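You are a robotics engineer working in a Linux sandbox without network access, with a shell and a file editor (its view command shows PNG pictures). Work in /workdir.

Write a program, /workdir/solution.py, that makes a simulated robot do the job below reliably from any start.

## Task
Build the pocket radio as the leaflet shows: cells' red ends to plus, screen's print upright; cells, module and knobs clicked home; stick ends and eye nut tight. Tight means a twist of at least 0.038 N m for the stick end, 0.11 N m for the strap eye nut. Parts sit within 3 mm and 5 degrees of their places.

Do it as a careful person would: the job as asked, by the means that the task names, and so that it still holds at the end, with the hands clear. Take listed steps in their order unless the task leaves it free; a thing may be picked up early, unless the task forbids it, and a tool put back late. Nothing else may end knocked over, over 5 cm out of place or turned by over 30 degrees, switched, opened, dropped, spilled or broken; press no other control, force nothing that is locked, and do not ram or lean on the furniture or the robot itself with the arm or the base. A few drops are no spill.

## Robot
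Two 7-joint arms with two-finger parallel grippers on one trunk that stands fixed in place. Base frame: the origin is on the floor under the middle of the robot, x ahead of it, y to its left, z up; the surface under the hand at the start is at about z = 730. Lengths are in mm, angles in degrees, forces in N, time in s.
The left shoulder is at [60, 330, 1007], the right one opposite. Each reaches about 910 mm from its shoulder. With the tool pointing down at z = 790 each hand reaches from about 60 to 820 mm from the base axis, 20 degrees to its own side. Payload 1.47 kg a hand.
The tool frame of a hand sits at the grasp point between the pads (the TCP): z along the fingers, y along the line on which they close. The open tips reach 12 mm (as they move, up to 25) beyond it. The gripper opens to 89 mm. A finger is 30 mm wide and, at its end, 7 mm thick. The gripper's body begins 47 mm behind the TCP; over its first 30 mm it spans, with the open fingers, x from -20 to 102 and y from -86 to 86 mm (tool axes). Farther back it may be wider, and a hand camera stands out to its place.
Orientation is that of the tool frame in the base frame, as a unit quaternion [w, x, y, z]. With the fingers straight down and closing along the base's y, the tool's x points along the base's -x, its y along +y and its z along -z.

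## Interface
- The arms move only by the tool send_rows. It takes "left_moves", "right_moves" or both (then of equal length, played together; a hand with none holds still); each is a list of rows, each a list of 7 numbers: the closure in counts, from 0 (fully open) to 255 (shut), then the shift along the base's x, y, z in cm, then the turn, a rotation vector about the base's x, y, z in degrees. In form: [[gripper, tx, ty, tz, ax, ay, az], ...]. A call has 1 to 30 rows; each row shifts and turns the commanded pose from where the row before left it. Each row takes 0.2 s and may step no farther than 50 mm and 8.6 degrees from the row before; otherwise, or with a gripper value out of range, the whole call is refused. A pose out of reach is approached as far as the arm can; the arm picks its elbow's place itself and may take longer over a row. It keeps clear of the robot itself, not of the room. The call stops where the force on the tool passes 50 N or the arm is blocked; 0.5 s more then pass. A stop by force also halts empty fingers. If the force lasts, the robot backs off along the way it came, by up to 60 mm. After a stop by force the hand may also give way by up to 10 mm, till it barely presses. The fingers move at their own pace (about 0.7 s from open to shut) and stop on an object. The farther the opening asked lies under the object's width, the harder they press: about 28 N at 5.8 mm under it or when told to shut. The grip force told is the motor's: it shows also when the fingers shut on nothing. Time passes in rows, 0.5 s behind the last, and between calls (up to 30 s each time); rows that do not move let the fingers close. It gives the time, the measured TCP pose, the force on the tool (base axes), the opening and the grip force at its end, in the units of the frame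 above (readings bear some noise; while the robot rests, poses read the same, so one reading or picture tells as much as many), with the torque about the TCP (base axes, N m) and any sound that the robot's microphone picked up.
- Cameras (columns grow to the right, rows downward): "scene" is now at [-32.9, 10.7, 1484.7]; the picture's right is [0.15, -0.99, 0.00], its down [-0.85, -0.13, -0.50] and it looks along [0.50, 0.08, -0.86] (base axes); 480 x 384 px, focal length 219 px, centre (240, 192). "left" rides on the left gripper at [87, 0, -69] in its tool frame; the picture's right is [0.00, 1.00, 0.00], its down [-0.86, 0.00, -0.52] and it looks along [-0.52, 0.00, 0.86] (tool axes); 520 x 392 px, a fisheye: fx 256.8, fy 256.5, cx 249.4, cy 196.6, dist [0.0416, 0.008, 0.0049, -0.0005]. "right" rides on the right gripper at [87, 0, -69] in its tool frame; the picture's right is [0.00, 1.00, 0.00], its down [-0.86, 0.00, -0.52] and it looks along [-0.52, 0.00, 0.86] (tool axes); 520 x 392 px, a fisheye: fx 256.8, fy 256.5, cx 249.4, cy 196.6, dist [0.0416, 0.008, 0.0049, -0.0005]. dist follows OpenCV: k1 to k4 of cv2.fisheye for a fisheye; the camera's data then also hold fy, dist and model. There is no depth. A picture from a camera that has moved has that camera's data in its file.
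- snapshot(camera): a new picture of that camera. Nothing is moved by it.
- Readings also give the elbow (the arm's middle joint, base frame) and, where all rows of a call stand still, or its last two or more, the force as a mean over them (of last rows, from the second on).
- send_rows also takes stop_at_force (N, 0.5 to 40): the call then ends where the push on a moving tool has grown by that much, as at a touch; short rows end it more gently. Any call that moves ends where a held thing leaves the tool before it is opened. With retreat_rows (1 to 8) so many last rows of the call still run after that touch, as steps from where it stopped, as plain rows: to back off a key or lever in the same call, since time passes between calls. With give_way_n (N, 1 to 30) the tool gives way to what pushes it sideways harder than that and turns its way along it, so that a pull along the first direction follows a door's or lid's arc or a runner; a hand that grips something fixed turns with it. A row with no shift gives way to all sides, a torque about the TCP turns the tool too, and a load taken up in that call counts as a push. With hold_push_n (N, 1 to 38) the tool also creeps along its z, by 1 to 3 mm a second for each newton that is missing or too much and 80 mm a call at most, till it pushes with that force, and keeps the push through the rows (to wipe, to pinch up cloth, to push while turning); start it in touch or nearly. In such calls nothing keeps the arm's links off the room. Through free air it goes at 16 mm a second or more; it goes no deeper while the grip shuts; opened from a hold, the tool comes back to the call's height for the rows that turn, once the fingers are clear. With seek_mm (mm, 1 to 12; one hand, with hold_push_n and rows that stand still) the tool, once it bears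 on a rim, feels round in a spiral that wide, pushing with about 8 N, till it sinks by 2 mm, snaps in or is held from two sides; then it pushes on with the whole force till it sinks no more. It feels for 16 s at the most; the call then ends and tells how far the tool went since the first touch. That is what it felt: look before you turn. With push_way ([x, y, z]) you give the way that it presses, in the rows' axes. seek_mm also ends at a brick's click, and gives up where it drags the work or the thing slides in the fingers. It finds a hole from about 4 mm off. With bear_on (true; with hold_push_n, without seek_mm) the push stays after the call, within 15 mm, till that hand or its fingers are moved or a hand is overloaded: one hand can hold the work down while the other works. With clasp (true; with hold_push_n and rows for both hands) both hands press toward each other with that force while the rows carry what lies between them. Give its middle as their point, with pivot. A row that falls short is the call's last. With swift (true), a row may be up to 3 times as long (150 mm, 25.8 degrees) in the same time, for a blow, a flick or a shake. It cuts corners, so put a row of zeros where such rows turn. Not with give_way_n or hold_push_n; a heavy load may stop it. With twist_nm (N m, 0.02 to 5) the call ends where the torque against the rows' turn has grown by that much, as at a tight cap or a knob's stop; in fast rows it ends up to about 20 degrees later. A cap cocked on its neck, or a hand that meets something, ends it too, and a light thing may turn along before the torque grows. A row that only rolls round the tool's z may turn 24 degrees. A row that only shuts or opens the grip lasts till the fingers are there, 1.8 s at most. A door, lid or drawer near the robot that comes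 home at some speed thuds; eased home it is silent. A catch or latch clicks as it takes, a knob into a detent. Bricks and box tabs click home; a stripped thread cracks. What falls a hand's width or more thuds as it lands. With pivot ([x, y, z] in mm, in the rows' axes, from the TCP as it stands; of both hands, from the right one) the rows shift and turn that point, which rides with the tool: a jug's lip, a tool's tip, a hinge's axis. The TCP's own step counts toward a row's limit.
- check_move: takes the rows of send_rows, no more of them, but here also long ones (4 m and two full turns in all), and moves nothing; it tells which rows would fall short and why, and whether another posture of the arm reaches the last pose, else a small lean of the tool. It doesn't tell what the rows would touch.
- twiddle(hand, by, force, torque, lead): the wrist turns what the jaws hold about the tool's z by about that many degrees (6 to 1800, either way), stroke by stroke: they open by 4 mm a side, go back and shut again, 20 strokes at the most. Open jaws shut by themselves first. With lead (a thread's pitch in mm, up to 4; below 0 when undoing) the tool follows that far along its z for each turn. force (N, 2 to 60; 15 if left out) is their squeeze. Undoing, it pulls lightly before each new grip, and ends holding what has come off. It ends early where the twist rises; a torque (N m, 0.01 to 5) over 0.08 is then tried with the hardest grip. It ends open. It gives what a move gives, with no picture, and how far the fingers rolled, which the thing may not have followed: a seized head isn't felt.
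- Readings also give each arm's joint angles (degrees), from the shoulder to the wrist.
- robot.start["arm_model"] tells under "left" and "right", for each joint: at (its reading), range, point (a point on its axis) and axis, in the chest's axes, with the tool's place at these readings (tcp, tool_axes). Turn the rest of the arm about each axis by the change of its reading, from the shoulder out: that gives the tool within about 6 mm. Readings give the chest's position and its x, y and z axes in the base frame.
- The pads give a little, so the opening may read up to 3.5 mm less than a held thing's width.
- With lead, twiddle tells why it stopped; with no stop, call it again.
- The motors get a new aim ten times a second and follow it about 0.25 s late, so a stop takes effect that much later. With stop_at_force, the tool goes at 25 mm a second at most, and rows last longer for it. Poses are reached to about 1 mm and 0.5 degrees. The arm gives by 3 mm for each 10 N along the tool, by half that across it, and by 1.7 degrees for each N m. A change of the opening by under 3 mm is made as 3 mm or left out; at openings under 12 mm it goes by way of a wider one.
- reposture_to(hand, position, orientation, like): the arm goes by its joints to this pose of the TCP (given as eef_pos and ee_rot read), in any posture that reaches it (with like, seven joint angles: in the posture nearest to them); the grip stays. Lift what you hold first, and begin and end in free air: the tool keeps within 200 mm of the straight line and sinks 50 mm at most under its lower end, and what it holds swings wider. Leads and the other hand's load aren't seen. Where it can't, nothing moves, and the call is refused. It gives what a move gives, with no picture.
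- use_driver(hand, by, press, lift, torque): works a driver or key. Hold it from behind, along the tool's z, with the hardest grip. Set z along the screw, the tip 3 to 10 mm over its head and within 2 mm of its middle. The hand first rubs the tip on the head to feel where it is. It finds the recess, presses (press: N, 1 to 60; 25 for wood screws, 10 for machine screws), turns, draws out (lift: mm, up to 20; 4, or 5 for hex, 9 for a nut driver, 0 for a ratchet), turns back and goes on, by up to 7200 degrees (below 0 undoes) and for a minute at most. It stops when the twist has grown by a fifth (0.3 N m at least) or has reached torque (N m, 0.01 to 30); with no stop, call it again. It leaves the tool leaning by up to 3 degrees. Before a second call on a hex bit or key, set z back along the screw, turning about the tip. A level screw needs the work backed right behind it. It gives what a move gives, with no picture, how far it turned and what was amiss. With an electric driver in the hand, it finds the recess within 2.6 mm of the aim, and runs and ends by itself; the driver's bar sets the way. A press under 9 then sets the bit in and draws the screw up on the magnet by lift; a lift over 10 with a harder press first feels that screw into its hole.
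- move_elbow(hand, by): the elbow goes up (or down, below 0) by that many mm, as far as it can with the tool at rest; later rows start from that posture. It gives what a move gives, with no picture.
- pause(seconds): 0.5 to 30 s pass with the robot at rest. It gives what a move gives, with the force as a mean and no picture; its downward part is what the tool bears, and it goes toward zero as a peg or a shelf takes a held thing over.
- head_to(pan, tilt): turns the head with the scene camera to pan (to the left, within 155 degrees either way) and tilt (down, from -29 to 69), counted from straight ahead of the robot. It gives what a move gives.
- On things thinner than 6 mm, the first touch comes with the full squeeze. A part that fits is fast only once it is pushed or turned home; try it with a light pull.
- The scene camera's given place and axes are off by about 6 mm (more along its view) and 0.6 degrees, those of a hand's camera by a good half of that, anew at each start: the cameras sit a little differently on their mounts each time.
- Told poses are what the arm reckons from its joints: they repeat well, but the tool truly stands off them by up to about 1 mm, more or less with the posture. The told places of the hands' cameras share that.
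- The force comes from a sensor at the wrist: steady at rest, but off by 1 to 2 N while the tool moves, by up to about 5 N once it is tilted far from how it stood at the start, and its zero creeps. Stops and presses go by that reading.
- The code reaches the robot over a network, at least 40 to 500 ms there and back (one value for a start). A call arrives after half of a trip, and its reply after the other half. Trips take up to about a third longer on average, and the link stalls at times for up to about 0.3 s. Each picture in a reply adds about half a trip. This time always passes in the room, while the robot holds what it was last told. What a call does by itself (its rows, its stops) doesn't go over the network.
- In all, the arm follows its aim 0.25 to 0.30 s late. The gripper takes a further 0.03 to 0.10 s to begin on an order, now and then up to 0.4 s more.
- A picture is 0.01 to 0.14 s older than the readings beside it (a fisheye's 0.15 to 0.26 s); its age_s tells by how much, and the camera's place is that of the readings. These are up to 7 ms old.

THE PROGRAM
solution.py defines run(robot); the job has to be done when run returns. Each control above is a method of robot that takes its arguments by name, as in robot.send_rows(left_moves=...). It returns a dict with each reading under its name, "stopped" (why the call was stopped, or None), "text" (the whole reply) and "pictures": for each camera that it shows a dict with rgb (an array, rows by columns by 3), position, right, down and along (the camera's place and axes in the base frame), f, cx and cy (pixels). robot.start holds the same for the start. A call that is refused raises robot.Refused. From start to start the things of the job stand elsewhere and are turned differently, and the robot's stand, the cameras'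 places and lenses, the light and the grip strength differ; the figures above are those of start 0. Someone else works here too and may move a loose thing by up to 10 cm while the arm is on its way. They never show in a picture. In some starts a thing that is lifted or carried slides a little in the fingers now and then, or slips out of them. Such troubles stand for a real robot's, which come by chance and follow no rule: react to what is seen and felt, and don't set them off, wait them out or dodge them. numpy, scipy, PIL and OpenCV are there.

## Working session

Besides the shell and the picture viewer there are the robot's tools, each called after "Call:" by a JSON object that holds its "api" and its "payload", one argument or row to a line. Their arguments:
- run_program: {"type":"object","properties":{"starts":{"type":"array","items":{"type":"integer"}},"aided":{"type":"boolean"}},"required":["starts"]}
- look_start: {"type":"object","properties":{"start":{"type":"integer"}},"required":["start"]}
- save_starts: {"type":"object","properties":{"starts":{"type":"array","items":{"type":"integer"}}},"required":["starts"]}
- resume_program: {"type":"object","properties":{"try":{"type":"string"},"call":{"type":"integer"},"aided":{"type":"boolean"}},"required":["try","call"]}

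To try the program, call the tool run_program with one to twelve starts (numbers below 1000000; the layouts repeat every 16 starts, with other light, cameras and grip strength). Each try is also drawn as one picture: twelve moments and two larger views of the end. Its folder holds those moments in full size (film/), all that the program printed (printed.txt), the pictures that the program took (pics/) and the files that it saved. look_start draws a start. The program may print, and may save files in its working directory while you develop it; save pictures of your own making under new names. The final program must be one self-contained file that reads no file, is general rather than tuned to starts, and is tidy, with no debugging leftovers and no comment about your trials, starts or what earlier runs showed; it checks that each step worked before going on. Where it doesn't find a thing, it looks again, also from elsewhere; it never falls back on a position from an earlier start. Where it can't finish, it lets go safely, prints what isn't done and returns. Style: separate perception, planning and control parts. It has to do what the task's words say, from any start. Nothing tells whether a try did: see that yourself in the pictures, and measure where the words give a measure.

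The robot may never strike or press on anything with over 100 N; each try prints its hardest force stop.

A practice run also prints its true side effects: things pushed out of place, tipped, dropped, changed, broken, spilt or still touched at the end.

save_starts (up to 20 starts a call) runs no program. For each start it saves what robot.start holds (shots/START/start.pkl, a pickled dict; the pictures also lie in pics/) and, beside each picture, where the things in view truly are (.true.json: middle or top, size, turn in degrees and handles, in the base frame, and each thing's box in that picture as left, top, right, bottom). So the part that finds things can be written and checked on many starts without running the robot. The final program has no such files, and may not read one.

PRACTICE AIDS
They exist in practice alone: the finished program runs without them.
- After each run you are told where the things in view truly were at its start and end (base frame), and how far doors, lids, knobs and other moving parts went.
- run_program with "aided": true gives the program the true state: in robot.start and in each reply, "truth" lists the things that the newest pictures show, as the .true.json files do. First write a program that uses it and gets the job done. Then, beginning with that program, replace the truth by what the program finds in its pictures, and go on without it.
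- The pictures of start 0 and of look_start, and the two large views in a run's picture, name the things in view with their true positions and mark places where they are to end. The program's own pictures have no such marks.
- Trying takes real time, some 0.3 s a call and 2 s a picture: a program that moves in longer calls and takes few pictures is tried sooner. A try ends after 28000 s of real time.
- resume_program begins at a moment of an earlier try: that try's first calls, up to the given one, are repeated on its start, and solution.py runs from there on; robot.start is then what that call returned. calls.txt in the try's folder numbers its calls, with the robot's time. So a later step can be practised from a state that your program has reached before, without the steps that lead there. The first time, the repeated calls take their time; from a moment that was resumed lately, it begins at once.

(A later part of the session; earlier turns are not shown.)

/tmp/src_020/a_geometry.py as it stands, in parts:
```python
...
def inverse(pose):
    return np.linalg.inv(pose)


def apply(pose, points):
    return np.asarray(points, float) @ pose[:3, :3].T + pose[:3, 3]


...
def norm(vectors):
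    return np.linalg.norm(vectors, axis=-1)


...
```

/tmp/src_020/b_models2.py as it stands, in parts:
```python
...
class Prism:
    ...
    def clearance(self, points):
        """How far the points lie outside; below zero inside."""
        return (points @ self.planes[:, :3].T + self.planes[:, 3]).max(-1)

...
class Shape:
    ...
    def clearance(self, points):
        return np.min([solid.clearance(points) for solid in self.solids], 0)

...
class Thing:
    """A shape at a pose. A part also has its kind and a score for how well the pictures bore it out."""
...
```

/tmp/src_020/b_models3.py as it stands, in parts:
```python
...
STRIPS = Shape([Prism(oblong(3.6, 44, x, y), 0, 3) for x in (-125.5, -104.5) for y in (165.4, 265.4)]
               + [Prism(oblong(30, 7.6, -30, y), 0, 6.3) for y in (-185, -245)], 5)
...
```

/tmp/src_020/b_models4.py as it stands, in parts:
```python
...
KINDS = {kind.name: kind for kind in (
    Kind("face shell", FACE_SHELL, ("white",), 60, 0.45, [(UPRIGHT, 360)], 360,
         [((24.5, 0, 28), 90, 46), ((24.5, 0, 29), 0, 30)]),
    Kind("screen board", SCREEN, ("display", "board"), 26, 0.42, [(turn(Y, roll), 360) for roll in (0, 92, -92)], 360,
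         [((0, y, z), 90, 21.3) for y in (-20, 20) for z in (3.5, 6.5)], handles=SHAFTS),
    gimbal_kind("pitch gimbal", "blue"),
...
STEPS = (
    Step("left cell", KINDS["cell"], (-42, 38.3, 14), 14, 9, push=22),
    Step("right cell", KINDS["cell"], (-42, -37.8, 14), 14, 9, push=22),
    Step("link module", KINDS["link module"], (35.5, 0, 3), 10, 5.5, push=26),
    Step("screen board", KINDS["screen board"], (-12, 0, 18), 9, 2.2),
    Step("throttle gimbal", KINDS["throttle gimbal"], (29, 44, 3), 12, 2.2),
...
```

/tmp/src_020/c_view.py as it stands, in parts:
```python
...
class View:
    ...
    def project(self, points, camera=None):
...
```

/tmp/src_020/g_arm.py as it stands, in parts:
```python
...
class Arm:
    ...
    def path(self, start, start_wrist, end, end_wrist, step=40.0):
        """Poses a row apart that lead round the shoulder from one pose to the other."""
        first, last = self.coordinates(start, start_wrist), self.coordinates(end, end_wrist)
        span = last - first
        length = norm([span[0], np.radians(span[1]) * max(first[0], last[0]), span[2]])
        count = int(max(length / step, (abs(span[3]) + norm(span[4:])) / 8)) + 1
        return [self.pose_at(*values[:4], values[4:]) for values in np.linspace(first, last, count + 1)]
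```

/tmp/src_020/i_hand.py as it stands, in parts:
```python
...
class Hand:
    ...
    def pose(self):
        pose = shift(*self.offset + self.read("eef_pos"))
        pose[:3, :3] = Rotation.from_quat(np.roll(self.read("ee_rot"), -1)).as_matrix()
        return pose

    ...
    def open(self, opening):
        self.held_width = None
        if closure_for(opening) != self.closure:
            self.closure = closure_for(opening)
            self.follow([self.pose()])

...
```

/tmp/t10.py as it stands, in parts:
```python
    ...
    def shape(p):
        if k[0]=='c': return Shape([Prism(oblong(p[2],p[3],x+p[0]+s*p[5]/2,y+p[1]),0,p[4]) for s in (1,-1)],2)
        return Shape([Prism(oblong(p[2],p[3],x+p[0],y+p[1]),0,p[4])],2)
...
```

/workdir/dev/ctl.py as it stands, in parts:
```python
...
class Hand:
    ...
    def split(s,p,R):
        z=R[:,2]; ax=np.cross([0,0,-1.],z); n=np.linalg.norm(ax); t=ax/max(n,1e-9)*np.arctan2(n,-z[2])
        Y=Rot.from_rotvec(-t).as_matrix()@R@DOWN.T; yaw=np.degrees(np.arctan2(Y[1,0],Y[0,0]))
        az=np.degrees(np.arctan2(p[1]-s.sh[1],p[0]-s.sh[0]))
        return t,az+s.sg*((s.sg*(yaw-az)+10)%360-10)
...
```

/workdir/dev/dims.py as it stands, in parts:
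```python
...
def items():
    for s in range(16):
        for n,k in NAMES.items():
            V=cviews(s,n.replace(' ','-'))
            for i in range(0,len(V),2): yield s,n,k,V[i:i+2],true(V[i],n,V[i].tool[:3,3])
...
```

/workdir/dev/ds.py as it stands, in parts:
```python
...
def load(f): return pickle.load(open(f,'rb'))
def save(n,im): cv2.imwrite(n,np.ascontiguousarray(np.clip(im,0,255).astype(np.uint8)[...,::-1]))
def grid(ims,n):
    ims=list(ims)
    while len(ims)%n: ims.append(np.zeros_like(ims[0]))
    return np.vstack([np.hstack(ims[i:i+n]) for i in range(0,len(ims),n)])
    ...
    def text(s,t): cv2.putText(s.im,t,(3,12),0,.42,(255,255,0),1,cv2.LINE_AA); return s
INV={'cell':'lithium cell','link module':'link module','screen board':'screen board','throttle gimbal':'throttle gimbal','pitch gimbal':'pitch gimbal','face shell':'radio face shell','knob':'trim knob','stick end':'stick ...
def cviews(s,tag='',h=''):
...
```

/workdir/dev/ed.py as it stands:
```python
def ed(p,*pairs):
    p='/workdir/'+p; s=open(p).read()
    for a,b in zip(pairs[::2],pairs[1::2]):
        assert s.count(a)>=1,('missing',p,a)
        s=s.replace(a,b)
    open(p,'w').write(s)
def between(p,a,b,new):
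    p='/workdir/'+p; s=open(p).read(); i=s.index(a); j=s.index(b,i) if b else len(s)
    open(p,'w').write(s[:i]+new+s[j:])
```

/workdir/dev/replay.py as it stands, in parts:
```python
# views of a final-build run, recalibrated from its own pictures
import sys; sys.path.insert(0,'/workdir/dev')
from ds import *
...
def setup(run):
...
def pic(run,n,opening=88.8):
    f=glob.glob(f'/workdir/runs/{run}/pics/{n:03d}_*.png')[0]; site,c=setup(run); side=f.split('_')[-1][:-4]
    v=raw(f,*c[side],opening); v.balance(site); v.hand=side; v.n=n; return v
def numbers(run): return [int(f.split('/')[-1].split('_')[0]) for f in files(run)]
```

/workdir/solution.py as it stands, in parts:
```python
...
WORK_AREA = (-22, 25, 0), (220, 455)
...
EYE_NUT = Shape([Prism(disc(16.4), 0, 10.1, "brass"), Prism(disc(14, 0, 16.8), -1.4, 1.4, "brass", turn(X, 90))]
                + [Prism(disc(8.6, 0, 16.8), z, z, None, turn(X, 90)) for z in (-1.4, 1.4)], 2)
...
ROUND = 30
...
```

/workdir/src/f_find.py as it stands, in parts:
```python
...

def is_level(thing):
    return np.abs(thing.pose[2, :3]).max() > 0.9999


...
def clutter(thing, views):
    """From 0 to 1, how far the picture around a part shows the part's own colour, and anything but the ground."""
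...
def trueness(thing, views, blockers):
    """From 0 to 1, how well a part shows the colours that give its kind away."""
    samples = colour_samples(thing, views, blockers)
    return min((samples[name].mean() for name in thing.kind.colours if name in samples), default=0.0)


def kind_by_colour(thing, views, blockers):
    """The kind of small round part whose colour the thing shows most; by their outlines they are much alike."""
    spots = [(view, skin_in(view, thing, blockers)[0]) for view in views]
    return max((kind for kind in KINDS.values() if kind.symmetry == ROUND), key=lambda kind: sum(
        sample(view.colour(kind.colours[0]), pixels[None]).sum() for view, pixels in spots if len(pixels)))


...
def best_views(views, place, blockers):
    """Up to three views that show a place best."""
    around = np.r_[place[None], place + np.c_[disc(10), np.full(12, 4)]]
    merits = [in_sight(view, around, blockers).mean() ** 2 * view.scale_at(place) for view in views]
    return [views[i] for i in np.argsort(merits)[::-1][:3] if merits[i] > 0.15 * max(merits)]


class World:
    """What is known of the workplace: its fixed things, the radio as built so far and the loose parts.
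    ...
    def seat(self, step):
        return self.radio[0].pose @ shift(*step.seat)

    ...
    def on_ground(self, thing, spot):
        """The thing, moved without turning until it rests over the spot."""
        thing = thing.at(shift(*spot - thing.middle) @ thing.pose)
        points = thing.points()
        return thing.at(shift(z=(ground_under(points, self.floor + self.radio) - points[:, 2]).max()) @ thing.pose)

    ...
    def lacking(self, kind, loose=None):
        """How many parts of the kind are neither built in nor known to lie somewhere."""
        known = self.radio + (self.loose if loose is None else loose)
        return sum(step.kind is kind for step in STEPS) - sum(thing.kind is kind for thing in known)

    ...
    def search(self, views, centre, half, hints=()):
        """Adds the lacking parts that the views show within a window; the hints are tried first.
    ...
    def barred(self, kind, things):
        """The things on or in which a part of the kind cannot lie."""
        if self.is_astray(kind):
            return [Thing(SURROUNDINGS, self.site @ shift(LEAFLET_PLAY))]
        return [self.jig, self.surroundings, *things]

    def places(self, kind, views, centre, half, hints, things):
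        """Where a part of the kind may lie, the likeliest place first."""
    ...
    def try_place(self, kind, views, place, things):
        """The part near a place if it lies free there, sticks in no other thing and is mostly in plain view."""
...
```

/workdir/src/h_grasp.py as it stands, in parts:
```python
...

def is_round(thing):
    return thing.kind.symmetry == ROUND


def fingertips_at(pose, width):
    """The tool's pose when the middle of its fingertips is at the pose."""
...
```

View /workdir/pics/tmp.png

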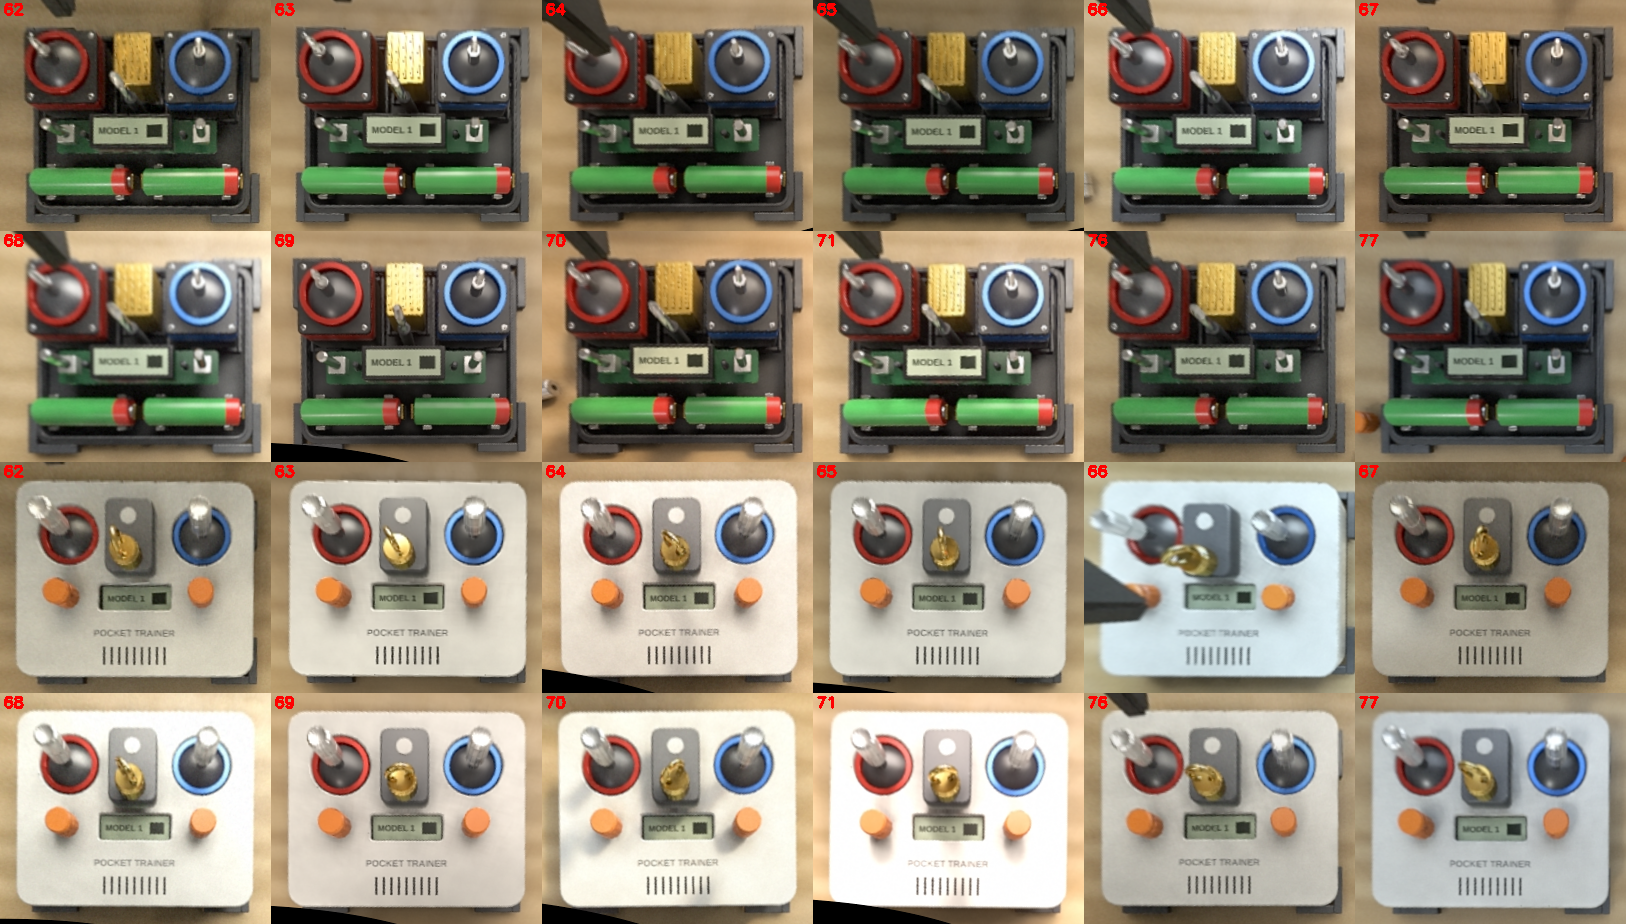

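```bash
cd /workdir; cat > dev/ghosts.py <<'EOF'
# false fits of the small kinds in the close views of final runs, late in the job
import sys; sys.path.insert(0,'/workdir/dev')
from replay import *
out=[]
for r in sorted(glob.glob(f'/workdir/runs/{sys.argv[1]}_*'))[int(sys.argv[2])::2]:
    run=r.split('/')[-1]; site,c=setup(run); N=numbers(run); W=World(site)
    for st in STEPS[:7]: W.radio.append(Thing(st.kind.shape,W.seat(st),st.kind))
    pairs=[(a,b) for a,b in zip(N,N[1:]) if b-a==2 and a>N[-1]*.42]; done=0
    for a,b in pairs:
        V=[pic(run,a),pic(run,b)]
        if V[0].hand!=V[1].hand or norm(V[0].tool[:3,3]-V[1].tool[:3,3])>5 or norm((V[0].tool[:3,3]-site[:3,3])[:2])<90: continue
        for k in('eye nut','stick end'):
            K=KINDS[k]
            for p in W.places(K,V,V[0].tool[:3,3],(140,140),[],W.radio)[:4]:
                f=W.try_place(K,V,p,W.radio)
                if f and f.score>K.sure-.12:
                    vs=best_views(V,p,[]); x,y=vs[0].project(f.middle).astype(int); im=np.pad(vs[0].rgb,((30,30),(30,30),(0,0)))[y:y+60,x:x+60]
                    out.append((run,a,k,apply(inverse(site),f.middle),f.score,trueness(f,vs,[]),clutter(f,vs),im,f.pose[2,2]))
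pickle.dump(out,open(f'/workdir/dev/ghosts{sys.argv[2]}.pkl','wb')); print(len(out))
EOF
export OMP_NUM_THREADS=1; (timeout 570 python3 dev/ghosts.py 020 0 &  timeout 570 python3 dev/ghosts.py 020 1; wait) 2>&1 | tail
cat > /tmp/gh.py <<'EOF'
import sys; sys.path.insert(0,'/workdir/dev')
from ds import *
D=load('/workdir/dev/ghosts0.pkl')+load('/workdir/dev/ghosts1.pkl'); ims=[]
for k in('eye nut','stick end'):
    for d in sorted([d for d in D if d[2]==k and d[4]<.6 and d[7].shape==(60,60,3)],key=lambda d:-d[4])[:56]:
        im=cv2.resize(d[7],(110,110)).clip(0,255).astype(np.uint8); cv2.putText(im,'%s%.2f t%.2f'%(k[0],d[4],d[5]),(1,12),0,.42,(0,0,255),1); cv2.putText(im,'%s:%d'%(d[0][-2:],d[1]),(1,106),0,.4,(0,0,255),1); ims.append(im)
    while len(ims)%14: ims.append(ims[0]*0)
save('/workdir/pics/tmp.png',grid(ims,14))
EOF
python3 /tmp/gh.py
```

```text
89
90
```

View /workdir/pics/tmp.png

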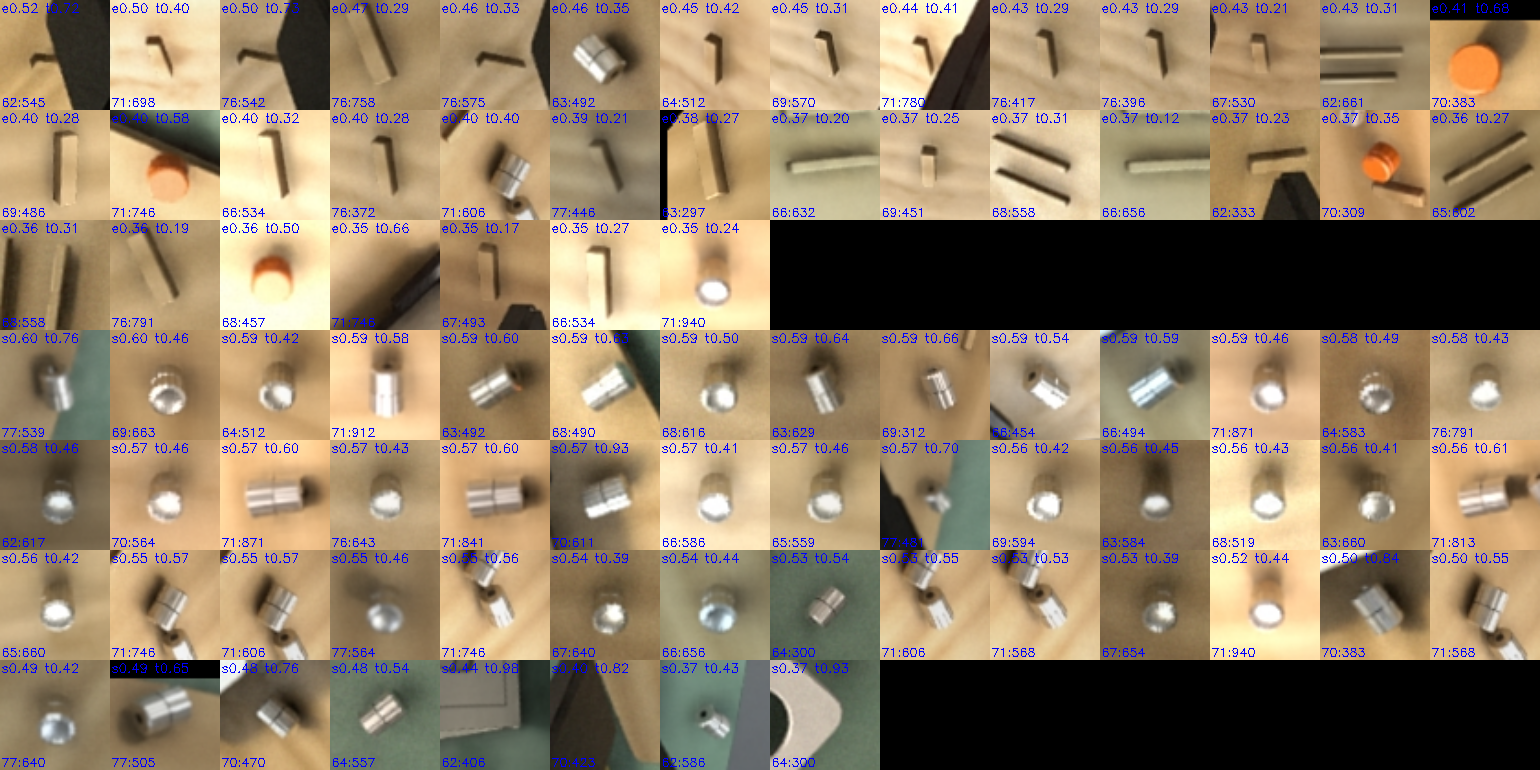

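```bash
cd /workdir; cat > /tmp/gh2.py <<'EOF'
import sys; sys.path.insert(0,'/workdir/dev')
from ds import *
D=load('/workdir/dev/ghosts0.pkl')+load('/workdir/dev/ghosts1.pkl')
print([(round(float(d[4]),2),round(float(STRIPS.clearance(d[3][None])[0]),1)) for d in sorted(D,key=lambda d:-d[4]) if d[2]=='eye nut'])
EOF
python3 /tmp/gh2.py; grep -n "def try_place" -A 24 src/f_find.py
```

```text
[(0.84, 94.1), (0.81, 53.1), (0.8, 64.2), (0.79, 85.2), (0.78, 63.7), (0.78, 125.0), (0.78, 62.9), (0.77, 63.4), (0.75, 67.1), (0.74, 50.3), (0.74, 129.6), (0.74, 63.3), (0.73, 99.9), (0.72, 56.5), (0.7, 119.2), (0.7, 125.3), (0.69, 100.2), (0.69, 99.4), (0.68, 11.4), (0.68, 99.7), (0.67, 76.2), (0.67, 53.8), (0.65, 85.9), (0.65, 42.4), (0.64, 88.6), (0.64, 50.0), (0.63, 52.4), (0.62, 68.0), (0.62, 50.1), (0.62, 99.4), (0.52, 6.9), (0.5, 8.4), (0.5, 5.1), (0.47, 10.0), (0.46, 5.1), (0.46, 98.5), (0.45, 0.5), (0.45, 2.5), (0.44, 8.5), (0.43, 2.8), (0.43, 1.5), (0.43, 10.7), (0.43, 4.5), (0.41, 34.4), (0.4, 4.5), (0.4, 132.2), (0.4, 0.9), (0.4, 1.0), (0.4, 25.3), (0.39, 2.2), (0.38, 4.3), (0.37, 12.7), (0.37, 8.9), (0.37, 5.2), (0.37, 10.5), (0.37, 9.8), (0.37, 23.3), (0.36, 4.9), (0.36, 12.7), (0.36, 10.8), (0.36, 51.6), (0.35, 84.0), (0.35, 2.2), (0.35, 5.1), (0.35, 61.0)]
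283:    def try_place(self, kind, views, place, things):
284-        """The part near a place if it lies free there, sticks in no other thing and is mostly in plain view."""
285-        blockers = near(place, things, 70 + kind.shape.radius)
286-        beneath = near(place, things, 0.5 * kind.shape.radius) if self.is_astray(kind) else []
287-        height = ground_under(place[None], self.floor + beneath)[0] + 5
288-        views = best_views(views, np.maximum(place, (-np.inf, -np.inf, height)), blockers)
289-        if not views:
290-            return None
291-        fit = examine(kind, views, place, self.floor + beneath, blockers, bool(beneath))
292-        if kind.symmetry == ROUND and kind_by_colour(fit, views, blockers) is not kind:
293-            fit.score -= 0.2
294-        alike, foreign = clutter(fit, views)
295-        if self.is_free(fit.middle, things):
296-            fit.score -= 0.3 * (alike + foreign)
297-            rested = self.on_ground(fit, fit.middle)
298-            fit = rested if kind.symmetry == ROUND and norm(rested.middle - fit.middle) < 2.5 else fit
299-        else:
300-            fit.score -= 0.42 + 0.15 * alike - 0.37 * trueness(fit, views, blockers)
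301-        barred = self.barred(kind, things)
302-        free = self.is_free(fit.middle, barred) and not overlaps(fit, self.floor[:2] + barred + things[1:])
303-        return fit if free and exposure(fit, views, blockers) > 0.5 else None
304-
305-    def is_free(self, place, things):
306-        column = np.array([(*place[:2], z) for z in range(735, 780, 8)])
307-        return on_bench(self.site, place) and all(thing.clearance(column).min() > 1 for thing in things)
```

```bash
cd /workdir; cat > /tmp/e3.py <<'EOF'
import sys; sys.path.insert(0,'/workdir/dev')
from ed import *
between('src/f_find.py','        if kind.symmetry == ROUND and kind_by_colour(','        barred = self.barred(kind, things)\n        free =','''        on_floor = self.is_free(fit.middle, things)
        fit.score -= self.doubt(fit, views, blockers, on_floor)
        if on_floor and is_round(fit):
            rested = self.on_ground(fit, fit.middle)
            fit = rested if norm(rested.middle - fit.middle) < 2.5 else fit
''')
ed('src/f_find.py','''    def is_free(self, place, things):''','''    def doubt(self, fit, views, blockers, on_floor):
        """What is taken off a fit's score, as the radio, another part or a wooden strip may look like the part."""
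        alike, foreign = clutter(fit, views)
        doubt = 0.3 * (alike + foreign) if on_floor else 0.42 + 0.15 * alike - 0.37 * trueness(fit, views, blockers)
        if is_round(fit) and kind_by_colour(fit, views, blockers) is not fit.kind:
            doubt += 0.2
        if fit.shape is EYE_NUT and self.strips.clearance(fit.middle) < 11:
            doubt += 0.08
        return doubt

    def is_free(self, place, things):''','''def is_level(thing):''','''def is_round(thing):
    return thing.kind.symmetry == ROUND


def is_level(thing):''')
ed('src/h_grasp.py','''def is_round(thing):
    return thing.kind.symmetry == ROUND


''','')
EOF
python3 /tmp/e3.py; dev/build.sh final; python3 /tmp/unused.py; awk 'length>120{print FILENAME":"FNR": "length}' solution.py
cat > dev/survey3.py <<'EOF'
# the first search of final runs, replayed: lowest margins and anything lacking
import sys; sys.path.insert(0,'/workdir/dev')
from replay import *
for r in sorted(glob.glob(f'/workdir/runs/{sys.argv[1]}_*'))[int(sys.argv[2])::2]:
    run=r.split('/')[-1]; site,c=setup(run); W=World(site); N=numbers(run)
    W.search([pic(run,n) for n in N[5:9]+N[14:18]],apply(site,WORK_AREA[0]),WORK_AREA[1])
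    print(run[-2:],[k for k,K in KINDS.items() if W.lacking(K)],' '.join('%s(%d,%d)%.2f'%(t.kind.name[:2],*t.middle[:2],t.score) for t in W.loose if t.shape.radius<25))
EOF
export OMP_NUM_THREADS=1; (python3 dev/survey3.py 020 0 > /tmp/a.txt &  python3 dev/survey3.py 020 1 > /tmp/b.txt; wait); sort /tmp/a.txt /tmp/b.txt
```

```text
2041 solution.py
def run
62 [] kn(502,13)0.92 kn(468,-140)0.90 li(550,-237)0.81 st(548,112)0.82 st(419,206)0.74 ey(669,111)0.72
63 [] kn(475,-333)0.87 kn(448,135)0.86 li(614,-355)0.73 st(545,24)0.76 st(487,102)0.70 ey(431,-80)0.66
64 [] kn(276,-168)0.88 kn(273,116)0.86 li(438,-137)0.69 ey(328,114)0.73 st(275,15)0.71 st(319,384)0.54
65 [] kn(392,136)0.92 kn(322,-64)0.91 li(449,184)0.79 st(328,-154)0.76 st(282,183)0.73 ey(394,100)0.67
66 [] kn(328,57)0.89 kn(366,110)0.88 li(287,-181)0.75 st(407,-133)0.69 st(398,86)0.61 ey(439,-264)0.61
67 [] kn(403,-111)0.94 kn(315,122)0.91 li(559,-313)0.80 st(326,-214)0.81 ey(483,320)0.80 st(403,214)0.76
68 [] li(431,-21)0.77 kn(525,-83)0.67 kn(450,-187)0.63 st(350,343)0.67 st(367,87)0.62 ey(372,138)0.56
69 [] kn(332,-187)0.91 kn(477,-289)0.90 li(441,160)0.83 st(332,0)0.75 ey(300,303)0.69 st(398,230)0.56
70 [] kn(459,-187)0.88 li(281,-120)0.88 kn(336,122)0.83 st(448,-154)0.81 st(466,81)0.74 ey(443,113)0.63
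71 [] li(357,117)0.78 st(474,131)0.71 kn(363,-10)0.66 kn(360,-134)0.64 st(499,125)0.62 ey(358,-194)0.60
76 [] kn(370,153)0.90 kn(647,-278)0.84 li(416,-65)0.80 st(390,-133)0.73 st(411,-217)0.71 ey(470,-77)0.70
77 [] kn(561,-126)0.93 kn(592,74)0.86 li(486,-85)0.79 st(594,217)0.79 ey(541,-278)0.67 st(467,212)0.66
```

Call:
{"api": "run_program", "payload": {
  "starts": [72,73,74,75,78,79,80,81,82,83,84,87]
}}

```text
start 72: the program ran to its end; ended at 1283 s after 598 calls; force stops 0; side effects: none; picture: runs/025_start72/film.png
truly, at the start (base frame, mm): screen board middle [482.0, -230.0, 754.0], turned -70.0 degrees; throttle gimbal middle [679.0, -311.0, 761.0], turned 89.0 degrees; pitch gimbal middle [673.0, -163.0, 765.0], turned -19.0 degrees; radio face shell middle [613.0, 265.0, 760.0], turned 31.0 degrees; lithium cell middle [428.0, 259.0, 750.0], turned -106.0 degrees; lithium cell middle [474.0, 4.0, 750.0], turned -137.0 degrees; link module middle [576.0, -263.0, 754.0], turned 58.0 degrees; stick end middle [414.0, 86.0, 747.0], turned -58.0 degrees; trim knob middle [499.0, -76.0, 747.0], turned -117.0 degrees; stick end middle [451.0, 142.0, 747.0], turned -78.0 degrees; trim knob middle [464.0, 59.0, 747.0], turned -145.0 degrees; strap eye nut middle [545.0, -174.0, 749.0], turned -135.0 degrees; radio building board middle [558.0, 25.0, 739.0], turned -90.0 degrees; radio back shell middle [593.0, 25.0, 768.0], turned -90.0 degrees; scrap tray middle [788.0, 340.0, 742.0], turned -90.0 degrees; radio leaflet middle [875.0, 25.0, 863.0], turned -79.0 degrees
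truly, at the end (base frame, mm): screen board middle [581.0, 25.0, 772.0], turned -90.0 degrees; throttle gimbal middle [622.0, 69.0, 768.0], turned 91.0 degrees; pitch gimbal middle [622.0, -19.0, 768.0], turned 1.0 degrees; radio face shell middle [593.0, 25.0, 768.0], turned -90.0 degrees; stick end middle [622.0, 69.0, 794.0], turned 23.0 degrees; trim knob middle [581.0, 69.0, 783.0], turned -115.0 degrees; stick end middle [622.0, -19.0, 794.0], turned -11.0 degrees; trim knob middle [581.0, -19.0, 783.0], turned -146.0 degrees; strap eye nut middle [602.0, 25.0, 799.0], turned -9.0 degrees
The radio is built.

start 73: the program ran to its end; ended at 1464 s after 572 calls; force stops 0; side effects: none; picture: runs/025_start73/film.png
truly, at the start (base frame, mm): screen board middle [563.0, -309.0, 758.0], turned 51.0 degrees; throttle gimbal middle [707.0, -317.0, 765.0], turned 81.0 degrees; pitch gimbal middle [706.0, -247.0, 765.0], turned 26.0 degrees; radio face shell middle [646.0, 299.0, 760.0], turned 110.0 degrees; lithium cell middle [645.0, 77.0, 750.0], turned -179.0 degrees; lithium cell middle [485.0, 288.0, 750.0], turned 46.0 degrees; link module middle [468.0, -211.0, 754.0], turned 116.0 degrees; stick end middle [655.0, -139.0, 747.0], turned 87.0 degrees; trim knob middle [479.0, 140.0, 747.0], turned 65.0 degrees; stick end middle [477.0, 72.0, 747.0], turned -4.0 degrees; trim knob middle [512.0, -215.0, 747.0], turned -23.0 degrees; strap eye nut middle [544.0, -155.0, 749.0], turned -164.0 degrees; radio back shell middle [643.0, -25.0, 768.0], turned -90.0 degrees; radio building board middle [608.0, -25.0, 739.0], turned -90.0 degrees; scrap tray middle [838.0, 290.0, 742.0], turned -90.0 degrees; power plug middle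 [690.0, 516.0, 736.0], turned -90.0 degrees
truly, at the end (base frame, mm): screen board middle [631.0, -25.0, 772.0], turned -89.0 degrees; throttle gimbal middle [672.0, 19.0, 768.0], turned 91.0 degrees; pitch gimbal middle [672.0, -69.0, 768.0], turned 1.0 degrees; radio face shell middle [643.0, -25.0, 768.0], turned -90.0 degrees; stick end middle [672.0, -69.0, 794.0], turned 47.0 degrees; trim knob middle [631.0, -69.0, 783.0], turned 66.0 degrees; stick end middle [672.0, 19.0, 794.0], turned -40.0 degrees; trim knob middle [630.0, 19.0, 783.0], turned 10.0 degrees; strap eye nut middle [652.0, -25.0, 799.0], turned 9.0 degrees
face shell: the part slipped out of the fingers.
The radio is built.

start 74: the program ran to its end; ended at 1289 s after 588 calls; force stops 0; side effects: none; picture: runs/025_start74/film.png
truly, at the start (base frame, mm): screen board middle [481.0, -39.0, 754.0], turned 3.0 degrees; throttle gimbal middle [599.0, -267.0, 760.0], turned 89.0 degrees; pitch gimbal middle [586.0, -123.0, 765.0], turned -105.0 degrees; radio face shell middle [539.0, 261.0, 760.0], turned -80.0 degrees; lithium cell middle [359.0, 144.0, 750.0], turned -20.0 degrees; lithium cell middle [367.0, 309.0, 750.0], turned -4.0 degrees; link module middle [503.0, -231.0, 754.0], turned 2.0 degrees; stick end middle [393.0, 369.0, 747.0], turned 1.0 degrees; trim knob middle [385.0, 236.0, 747.0], turned -28.0 degrees; stick end middle [381.0, 204.0, 747.0], turned -13.0 degrees; trim knob middle [477.0, -163.0, 747.0], turned -110.0 degrees; strap eye nut middle [402.0, -82.0, 749.0], turned -176.0 degrees; radio back shell middle [543.0, 75.0, 768.0], turned -90.0 degrees; radio building board middle [508.0, 75.0, 739.0], turned -90.0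 degrees; radio leaflet middle [827.0, 100.0, 863.0], turned -88.0 degrees; scrap tray middle [738.0, 390.0, 742.0], turned -90.0 degrees
truly, at the end (base frame, mm): screen board middle [531.0, 75.0, 772.0], turned -90.0 degrees; throttle gimbal middle [573.0, 119.0, 768.0], turned 91.0 degrees; pitch gimbal middle [573.0, 31.0, 768.0], turned -89.0 degrees; radio face shell middle [544.0, 75.0, 768.0], turned -90.0 degrees; stick end middle [573.0, 119.0, 794.0], turned 25.0 degrees; trim knob middle [531.0, 31.0, 783.0], turned -55.0 degrees; stick end middle [573.0, 31.0, 794.0], turned -63.0 degrees; trim knob middle [531.0, 119.0, 783.0], turned -81.0 degrees; strap eye nut middle [552.0, 75.0, 799.0], turned 162.0 degrees
The radio is built.

start 75: the program ran to its end; ended at 1346 s after 602 calls; force stops 0; side effects: none; picture: runs/025_start75/film.png
truly, at the start (base frame, mm): screen board middle [329.0, -252.0, 754.0], turned -104.0 degrees; throttle gimbal middle [399.0, -295.0, 765.0], turned 56.0 degrees; pitch gimbal middle [580.0, 105.0, 765.0], turned -104.0 degrees; radio face shell middle [514.0, 296.0, 760.0], turned -164.0 degrees; lithium cell middle [380.0, 283.0, 750.0], turned -94.0 degrees; lithium cell middle [299.0, 161.0, 748.0], turned -5.0 degrees; link module middle [435.0, -145.0, 754.0], turned -173.0 degrees; stick end middle [461.0, 102.0, 747.0], turned 175.0 degrees; trim knob middle [514.0, 143.0, 747.0], turned -118.0 degrees; stick end middle [404.0, 142.0, 747.0], turned 167.0 degrees; trim knob middle [578.0, -333.0, 747.0], turned -108.0 degrees; strap eye nut middle [283.0, 274.0, 737.0], turned -163.0 degrees; radio back shell middle [493.0, -25.0, 768.0], turned -90.0 degrees; radio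 building board middle [458.0, -25.0, 739.0], turned -90.0 degrees; radio leaflet middle [757.0, -67.0, 863.0], turned -96.0 degrees; scrap tray middle [688.0, 290.0, 742.0], turned -90.0 degrees
truly, at the end (base frame, mm): screen board middle [482.0, -25.0, 772.0], turned -89.0 degrees; throttle gimbal middle [523.0, 20.0, 768.0], turned 91.0 degrees; pitch gimbal middle [523.0, -69.0, 768.0], turned -89.0 degrees; radio face shell middle [494.0, -24.0, 768.0], turned -90.0 degrees; stick end middle [523.0, 20.0, 794.0], turned -61.0 degrees; trim knob middle [481.0, 19.0, 783.0], turned -118.0 degrees; stick end middle [523.0, -69.0, 794.0], turned -5.0 degrees; trim knob middle [482.0, -69.0, 783.0], turned -77.0 degrees; strap eye nut middle [503.0, -24.0, 799.0], turned 83.0 degrees; power plug middle [624.0, 516.0, 736.0], turned -90.0 degrees; video plug middle [666.0, 550.0, 736.0], turned -90.0 degrees
The radio is built.

start 78: the program ran to its end; ended at 1414 s after 635 calls; force stops 0; side effects: none; picture: runs/025_start78/film.png
truly, at the start (base frame, mm): screen board middle [627.0, -325.0, 754.0], turned 151.0 degrees; throttle gimbal middle [758.0, -370.0, 760.0], turned -160.0 degrees; pitch gimbal middle [686.0, -219.0, 765.0], turned -24.0 degrees; radio face shell middle [680.0, 283.0, 760.0], turned -78.0 degrees; lithium cell middle [491.0, 321.0, 739.0], turned 163.0 degrees; lithium cell middle [549.0, 271.0, 750.0], turned 171.0 degrees; link module middle [550.0, -237.0, 754.0], turned 80.0 degrees; stick end middle [548.0, 112.0, 747.0], turned 107.0 degrees; trim knob middle [468.0, -141.0, 747.0], turned -96.0 degrees; stick end middle [420.0, 207.0, 736.0], turned 42.0 degrees; trim knob middle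 [502.0, 14.0, 747.0], turned 141.0 degrees; strap eye nut middle [668.0, 111.0, 749.0], turned 77.0 degrees; radio building board middle [608.0, -25.0, 739.0], turned -90.0 degrees; radio back shell middle [643.0, -25.0, 768.0], turned -90.0 degrees
truly, at the end (base frame, mm): throttle gimbal middle [672.0, 20.0, 768.0], turned -179.0 degrees; pitch gimbal middle [672.0, -69.0, 768.0], turned -89.0 degrees; radio face shell middle [643.0, -24.0, 768.0], turned -90.0 degrees; stick end middle [672.0, -69.0, 794.0], turned -43.0 degrees
eye nut: the part couldn't be turned (the grip shut on nothing).
The radio is built.

start 79: the program ran to its end; ended at 1308 s after 623 calls; force stops 0; side effects: none; picture: runs/025_start79/film.png
truly, at the start (base frame, mm): screen board middle [657.0, -462.0, 751.0], turned 96.0 degrees; throttle gimbal middle [422.0, -379.0, 765.0], turned -169.0 degrees; pitch gimbal middle [648.0, -160.0, 765.0], turned 83.0 degrees; radio face shell middle [592.0, 153.0, 760.0], turned 97.0 degrees; lithium cell middle [386.0, 101.0, 750.0], turned -109.0 degrees; lithium cell middle [367.0, -96.0, 750.0], turned -154.0 degrees; link module middle [615.0, -356.0, 754.0], turned -149.0 degrees; stick end middle [489.0, 102.0, 747.0], turned 103.0 degrees; trim knob middle [448.0, 135.0, 747.0], turned 97.0 degrees; stick end middle [546.0, 24.0, 747.0], turned -158.0 degrees; trim knob middle [476.0, -334.0, 747.0], turned -127.0 degrees; strap eye nut middle [432.0, -81.0, 749.0], turned -165.0 degrees; radio back shell middle [543.0, -125.0, 768.0], turned -90.0 degrees; radio building board middle [508.0, -125.0, 739.0], turned -90.0 degrees; radio leaflet middle [811.0, -166.0, 863.0], turned -91.0 degrees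; scrap tray middle [738.0, 190.0, 742.0], turned -90.0 degrees
truly, at the end (base frame, mm): screen board middle [531.0, -125.0, 772.0], turned -90.0 degrees; throttle gimbal middle [572.0, -81.0, 768.0], turned -179.0 degrees; pitch gimbal middle [572.0, -169.0, 768.0], turned 1.0 degrees; radio face shell middle [543.0, -124.0, 768.0], turned -90.0 degrees; stick end middle [572.0, -169.0, 794.0], turned -17.0 degrees; trim knob middle [531.0, -169.0, 783.0], turned 71.0 degrees; stick end middle [572.0, -81.0, 794.0], turned -47.0 degrees; trim knob middle [531.0, -81.0, 783.0], turned -97.0 degrees; strap eye nut middle [552.0, -125.0, 799.0], turned 129.0 degrees
face shell: the part slipped out of the fingers.
The radio is built.

start 80: the program ran to its end; ended at 1265 s after 588 calls; force stops 0; side effects: none; picture: runs/025_start80/film.png
truly, at the start (base frame, mm): screen board middle [458.0, -280.0, 754.0], turned 98.0 degrees; throttle gimbal middle [339.0, -176.0, 765.0], turned 37.0 degrees; pitch gimbal middle [514.0, -119.0, 765.0], turned -16.0 degrees; radio face shell middle [438.0, 327.0, 760.0], turned 75.0 degrees; lithium cell middle [285.0, 190.0, 750.0], turned -115.0 degrees; lithium cell middle [270.0, 264.0, 750.0], turned 158.0 degrees; link module middle [437.0, -137.0, 754.0], turned -14.0 degrees; stick end middle [319.0, 385.0, 736.0], turned -107.0 degrees; trim knob middle [271.0, 117.0, 747.0], turned 38.0 degrees; stick end middle [273.0, 16.0, 747.0], turned 111.0 degrees; trim knob middle [275.0, -168.0, 747.0], turned 173.0 degrees; strap eye nut middle [327.0, 114.0, 749.0], turned -104.0 degrees; radio back shell middle [443.0, 25.0, 768.0], turned -90.0 degrees; radio building board middle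 [408.0, 25.0, 739.0], turned -90.0 degrees; scrap tray middle [638.0, 340.0, 742.0], turned -90.0 degrees; radio leaflet middle [730.0, -17.0, 863.0], turned -96.0 degrees
truly, at the end (base frame, mm): screen board middle [430.0, 25.0, 772.0], turned -90.0 degrees; throttle gimbal middle [472.0, 69.0, 768.0], turned 1.0 degrees; pitch gimbal middle [472.0, -19.0, 768.0], turned -89.0 degrees; radio face shell middle [443.0, 25.0, 768.0], turned -90.0 degrees; stick end middle [472.0, -19.0, 794.0], turned -17.0 degrees; trim knob middle [430.0, 69.0, 783.0], turned 45.0 degrees; stick end middle [472.0, 69.0, 794.0], turned 134.0 degrees; trim knob middle [431.0, -19.0, 783.0], turned 156.0 degrees; strap eye nut middle [452.0, 25.0, 799.0], turned -90.0 degrees
The radio is built.

start 81: the program ran to its end; ended at 1605 s after 722 calls; force stops 0; side effects: none; picture: runs/025_start81/film.png
truly, at the start (base frame, mm): screen board middle [443.0, -262.0, 757.0], turned 42.0 degrees; throttle gimbal middle [556.0, -327.0, 754.0], turned 87.0 degrees; pitch gimbal middle [536.0, -106.0, 765.0], turned -17.0 degrees; radio face shell middle [504.0, 352.0, 759.0], turned -149.0 degrees; lithium cell middle [270.0, 387.0, 739.0], turned 56.0 degrees; lithium cell middle [390.0, 38.0, 750.0], turned 76.0 degrees; link module middle [450.0, 184.0, 754.0], turned 155.0 degrees; stick end middle [283.0, 183.0, 736.0], turned 57.0 degrees; trim knob middle [323.0, -65.0, 747.0], turned -51.0 degrees; stick end middle [329.0, -155.0, 747.0], turned -18.0 degrees; trim knob middle [393.0, 136.0, 747.0], turned -95.0 degrees; strap eye nut middle [394.0, 101.0, 749.0], turned 157.0 degrees; radio back shell middle [493.0, 25.0, 768.0], turned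 -90.0 degrees; radio building board middle [458.0, 25.0, 739.0], turned -90.0 degrees; radio leaflet middle [764.0, -59.0, 863.0], turned -89.0 degrees
truly, at the end (base frame, mm): screen board middle [481.0, 25.0, 772.0], turned -90.0 degrees; throttle gimbal middle [522.0, 70.0, 768.0], turned 91.0 degrees; pitch gimbal middle [522.0, -19.0, 768.0], turned -89.0 degrees; radio face shell middle [494.0, 26.0, 768.0], turned -90.0 degrees; stick end middle [522.0, -19.0, 794.0], turned 171.0 degrees; trim knob middle [481.0, -19.0, 783.0], turned -55.0 degrees; stick end middle [522.0, 70.0, 794.0], turned 75.0 degrees; trim knob middle [481.0, 69.0, 783.0], turned -91.0 degrees; strap eye nut middle [502.0, 26.0, 799.0], turned 17.0 degrees; power plug middle [540.0, 566.0, 736.0], turned -90.0 degrees; video plug middle [582.0, 600.0, 736.0], turned -90.0 degrees; video plug middle [666.0, 600.0, 736.0], turned -90.0 degrees
left cell: the part is no longer in its place.
eye nut: the part couldn't be turned (the grip shut on nothing).
The radio is built.

start 82: the program ran to its end; ended at 1257 s after 605 calls; force stops 0; side effects: none; picture: runs/025_start82/film.png
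truly, at the start (base frame, mm): screen board middle [359.0, -299.0, 754.0], turned -118.0 degrees; throttle gimbal middle [540.0, -373.0, 754.0], turned -2.0 degrees; pitch gimbal middle [526.0, -192.0, 765.0], turned -56.0 degrees; radio face shell middle [451.0, 272.0, 760.0], turned -117.0 degrees; lithium cell middle [267.0, 86.0, 750.0], turned 149.0 degrees; lithium cell middle [293.0, 216.0, 750.0], turned 78.0 degrees; link module middle [288.0, -181.0, 754.0], turned 29.0 degrees; stick end middle [398.0, 85.0, 747.0], turned 99.0 degrees; trim knob middle [367.0, 110.0, 747.0], turned -165.0 degrees; stick end middle [408.0, -133.0, 747.0], turned 31.0 degrees; trim knob middle [329.0, 57.0, 747.0], turned 65.0 degrees; strap eye nut middle [440.0, -264.0, 749.0], turned -145.0 degrees; radio back shell middle [443.0, -25.0, 768.0], turned -90.0 degrees; radio building board middle [408.0, -25.0, 739.0], turned -90.0 degrees; scrap tray middle [638.0, 290.0, 742.0], turned -90.0 degrees; radio leaflet middle [709.0, -117.0, 863.0], turned -83.0 degrees
truly, at the end (base frame, mm): screen board middle [431.0, -24.0, 772.0], turned -90.0 degrees; throttle gimbal middle [472.0, 19.0, 768.0], turned 1.0 degrees; pitch gimbal middle [472.0, -68.0, 768.0], turned -90.0 degrees; radio face shell middle [443.0, -24.0, 768.0], turned -90.0 degrees; stick end middle [472.0, -68.0, 794.0], turned -42.0 degrees; trim knob middle [431.0, -68.0, 783.0], turned -172.0 degrees; stick end middle [472.0, 19.0, 794.0], turned 75.0 degrees; trim knob middle [431.0, 20.0, 783.0], turned 63.0 degrees; strap eye nut middle [452.0, -24.0, 799.0], turned -82.0 degrees
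The radio is built.

start 83: the program ran to its end; ended at 1296 s after 587 calls; force stops 0; side effects: none; picture: runs/025_start83/film.png
truly, at the start (base frame, mm): screen board middle [394.0, -219.0, 754.0], turned 112.0 degrees; throttle gimbal middle [485.0, -369.0, 761.0], turned -31.0 degrees; pitch gimbal middle [548.0, -219.0, 765.0], turned 139.0 degrees; radio face shell middle [513.0, 190.0, 760.0], turned -90.0 degrees; lithium cell middle [259.0, 353.0, 739.0], turned -156.0 degrees; lithium cell middle [413.0, 320.0, 739.0], turned -23.0 degrees; link module middle [559.0, -313.0, 754.0], turned -71.0 degrees; stick end middle [403.0, 215.0, 747.0], turned 7.0 degrees; trim knob middle [402.0, -111.0, 747.0], turned -169.0 degrees; stick end middle [326.0, -214.0, 747.0], turned -61.0 degrees; trim knob middle [315.0, 123.0, 747.0], turned -49.0 degrees; strap eye nut middle [484.0, 322.0, 738.0], turned 70.0 degrees; radio back shell middle [493.0, -25.0, 768.0], turned -90.0 degrees; radio building board middle [458.0, -25.0, 739.0], turned -90.0 degrees; radio leaflet middle [775.0, -102.0, 863.0], turned -88.0 degrees; scrap tray middle [688.0, 290.0, 742.0], turned -90.0 degrees
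truly, at the end (base frame, mm): screen board middle [481.0, -25.0, 772.0], turned -90.0 degrees; throttle gimbal middle [523.0, 19.0, 768.0], turned 1.0 degrees; pitch gimbal middle [523.0, -69.0, 768.0], turned 91.0 degrees; radio face shell middle [494.0, -26.0, 768.0], turned -90.0 degrees; stick end middle [523.0, 19.0, 794.0], turned 0.0 degrees; trim knob middle [482.0, 19.0, 783.0], turned -171.0 degrees; trim knob middle [481.0, -69.0, 783.0], turned -54.0 degrees; strap eye nut middle [503.0, -25.0, 799.0], turned -162.0 degrees
The radio is built.

start 84: the program ran to its end; ended at 1348 s after 631 calls; force stops 0; side effects: none; picture: runs/025_start84/film.png
truly, at the start (base frame, mm): screen board middle [622.0, -287.0, 754.0], turned 96.0 degrees; throttle gimbal middle [535.0, -313.0, 761.0], turned -72.0 degrees; pitch gimbal middle [586.0, -130.0, 765.0], turned 89.0 degrees; radio face shell middle [525.0, 251.0, 760.0], turned -35.0 degrees; lithium cell middle [368.0, 197.0, 750.0], turned -174.0 degrees; lithium cell middle [393.0, 39.0, 750.0], turned -143.0 degrees; link module middle [433.0, -22.0, 754.0], turned -118.0 degrees; stick end middle [350.0, 346.0, 736.0], turned -45.0 degrees; trim knob middle [525.0, -83.0, 747.0], turned 162.0 degrees; stick end middle [368.0, 88.0, 747.0], turned 100.0 degrees; trim knob middle [450.0, -187.0, 747.0], turned -57.0 degrees; strap eye nut middle [373.0, 140.0, 749.0], turned -5.0 degrees; radio building board middle [508.0, 25.0, 739.0], turned -90.0 degrees; radio back shell middle [543.0, 25.0, 768.0], turned -90.0 degrees
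truly, at the end (base frame, mm): screen board middle [532.0, 24.0, 772.0], turned -90.0 degrees; throttle gimbal middle [572.0, 69.0, 768.0], turned 1.0 degrees; pitch gimbal middle [572.0, -19.0, 768.0], turned -179.0 degrees; radio face shell middle [543.0, 24.0, 768.0], turned -90.0 degrees; stick end middle [572.0, -19.0, 794.0], turned -107.0 degrees; trim knob middle [532.0, -20.0, 783.0], turned 163.0 degrees; stick end middle [572.0, 69.0, 794.0], turned -156.0 degrees; trim knob middle [531.0, 68.0, 783.0], turned -27.0 degrees; strap eye nut middle [552.0, 25.0, 799.0], turned -78.0 degrees
throttle gimbal: the part is no longer in its place.
The radio is built.

start 87: the program ran to its end; ended at 1431 s after 599 calls; force stops 0; side effects: none; picture: runs/025_start87/film.png
truly, at the start (base frame, mm): screen board middle [472.0, -250.0, 757.0], turned 75.0 degrees; throttle gimbal middle [600.0, -365.0, 760.0], turned -89.0 degrees; pitch gimbal middle [618.0, -147.0, 765.0], turned 5.0 degrees; radio face shell middle [558.0, 277.0, 760.0], turned 5.0 degrees; lithium cell middle [395.0, 282.0, 750.0], turned 64.0 degrees; lithium cell middle [399.0, 197.0, 750.0], turned -24.0 degrees; link module middle [359.0, 116.0, 754.0], turned -121.0 degrees; stick end middle [501.0, 126.0, 747.0], turned 86.0 degrees; trim knob middle [365.0, -11.0, 747.0], turned -70.0 degrees; stick end middle [476.0, 131.0, 747.0], turned 16.0 degrees; trim knob middle [362.0, -136.0, 747.0], turned 150.0 degrees; strap eye nut middle [359.0, -195.0, 749.0], turned -149.0 degrees; radio building board middle [508.0, -25.0, 739.0], turned -90.0 degrees; radio back shell middle [543.0, -25.0, 768.0], turned -90.0 degrees; radio leaflet middle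 [801.0, -105.0, 863.0], turned -91.0 degrees; scrap tray middle [738.0, 290.0, 742.0], turned -90.0 degrees
truly, at the end (base frame, mm): screen board middle [531.0, -24.0, 772.0], turned -90.0 degrees; throttle gimbal middle [572.0, 20.0, 768.0], turned -90.0 degrees; pitch gimbal middle [572.0, -69.0, 768.0], turned 0.0 degrees; radio face shell middle [543.0, -24.0, 768.0], turned -90.0 degrees; stick end middle [572.0, -69.0, 794.0], turned -38.0 degrees; trim knob middle [531.0, -68.0, 783.0], turned -102.0 degrees; stick end middle [572.0, 20.0, 794.0], turned 25.0 degrees; trim knob middle [531.0, 20.0, 783.0], turned 147.0 degrees; strap eye nut middle [552.0, -25.0, 799.0], turned 13.0 degrees
The radio is built.
```

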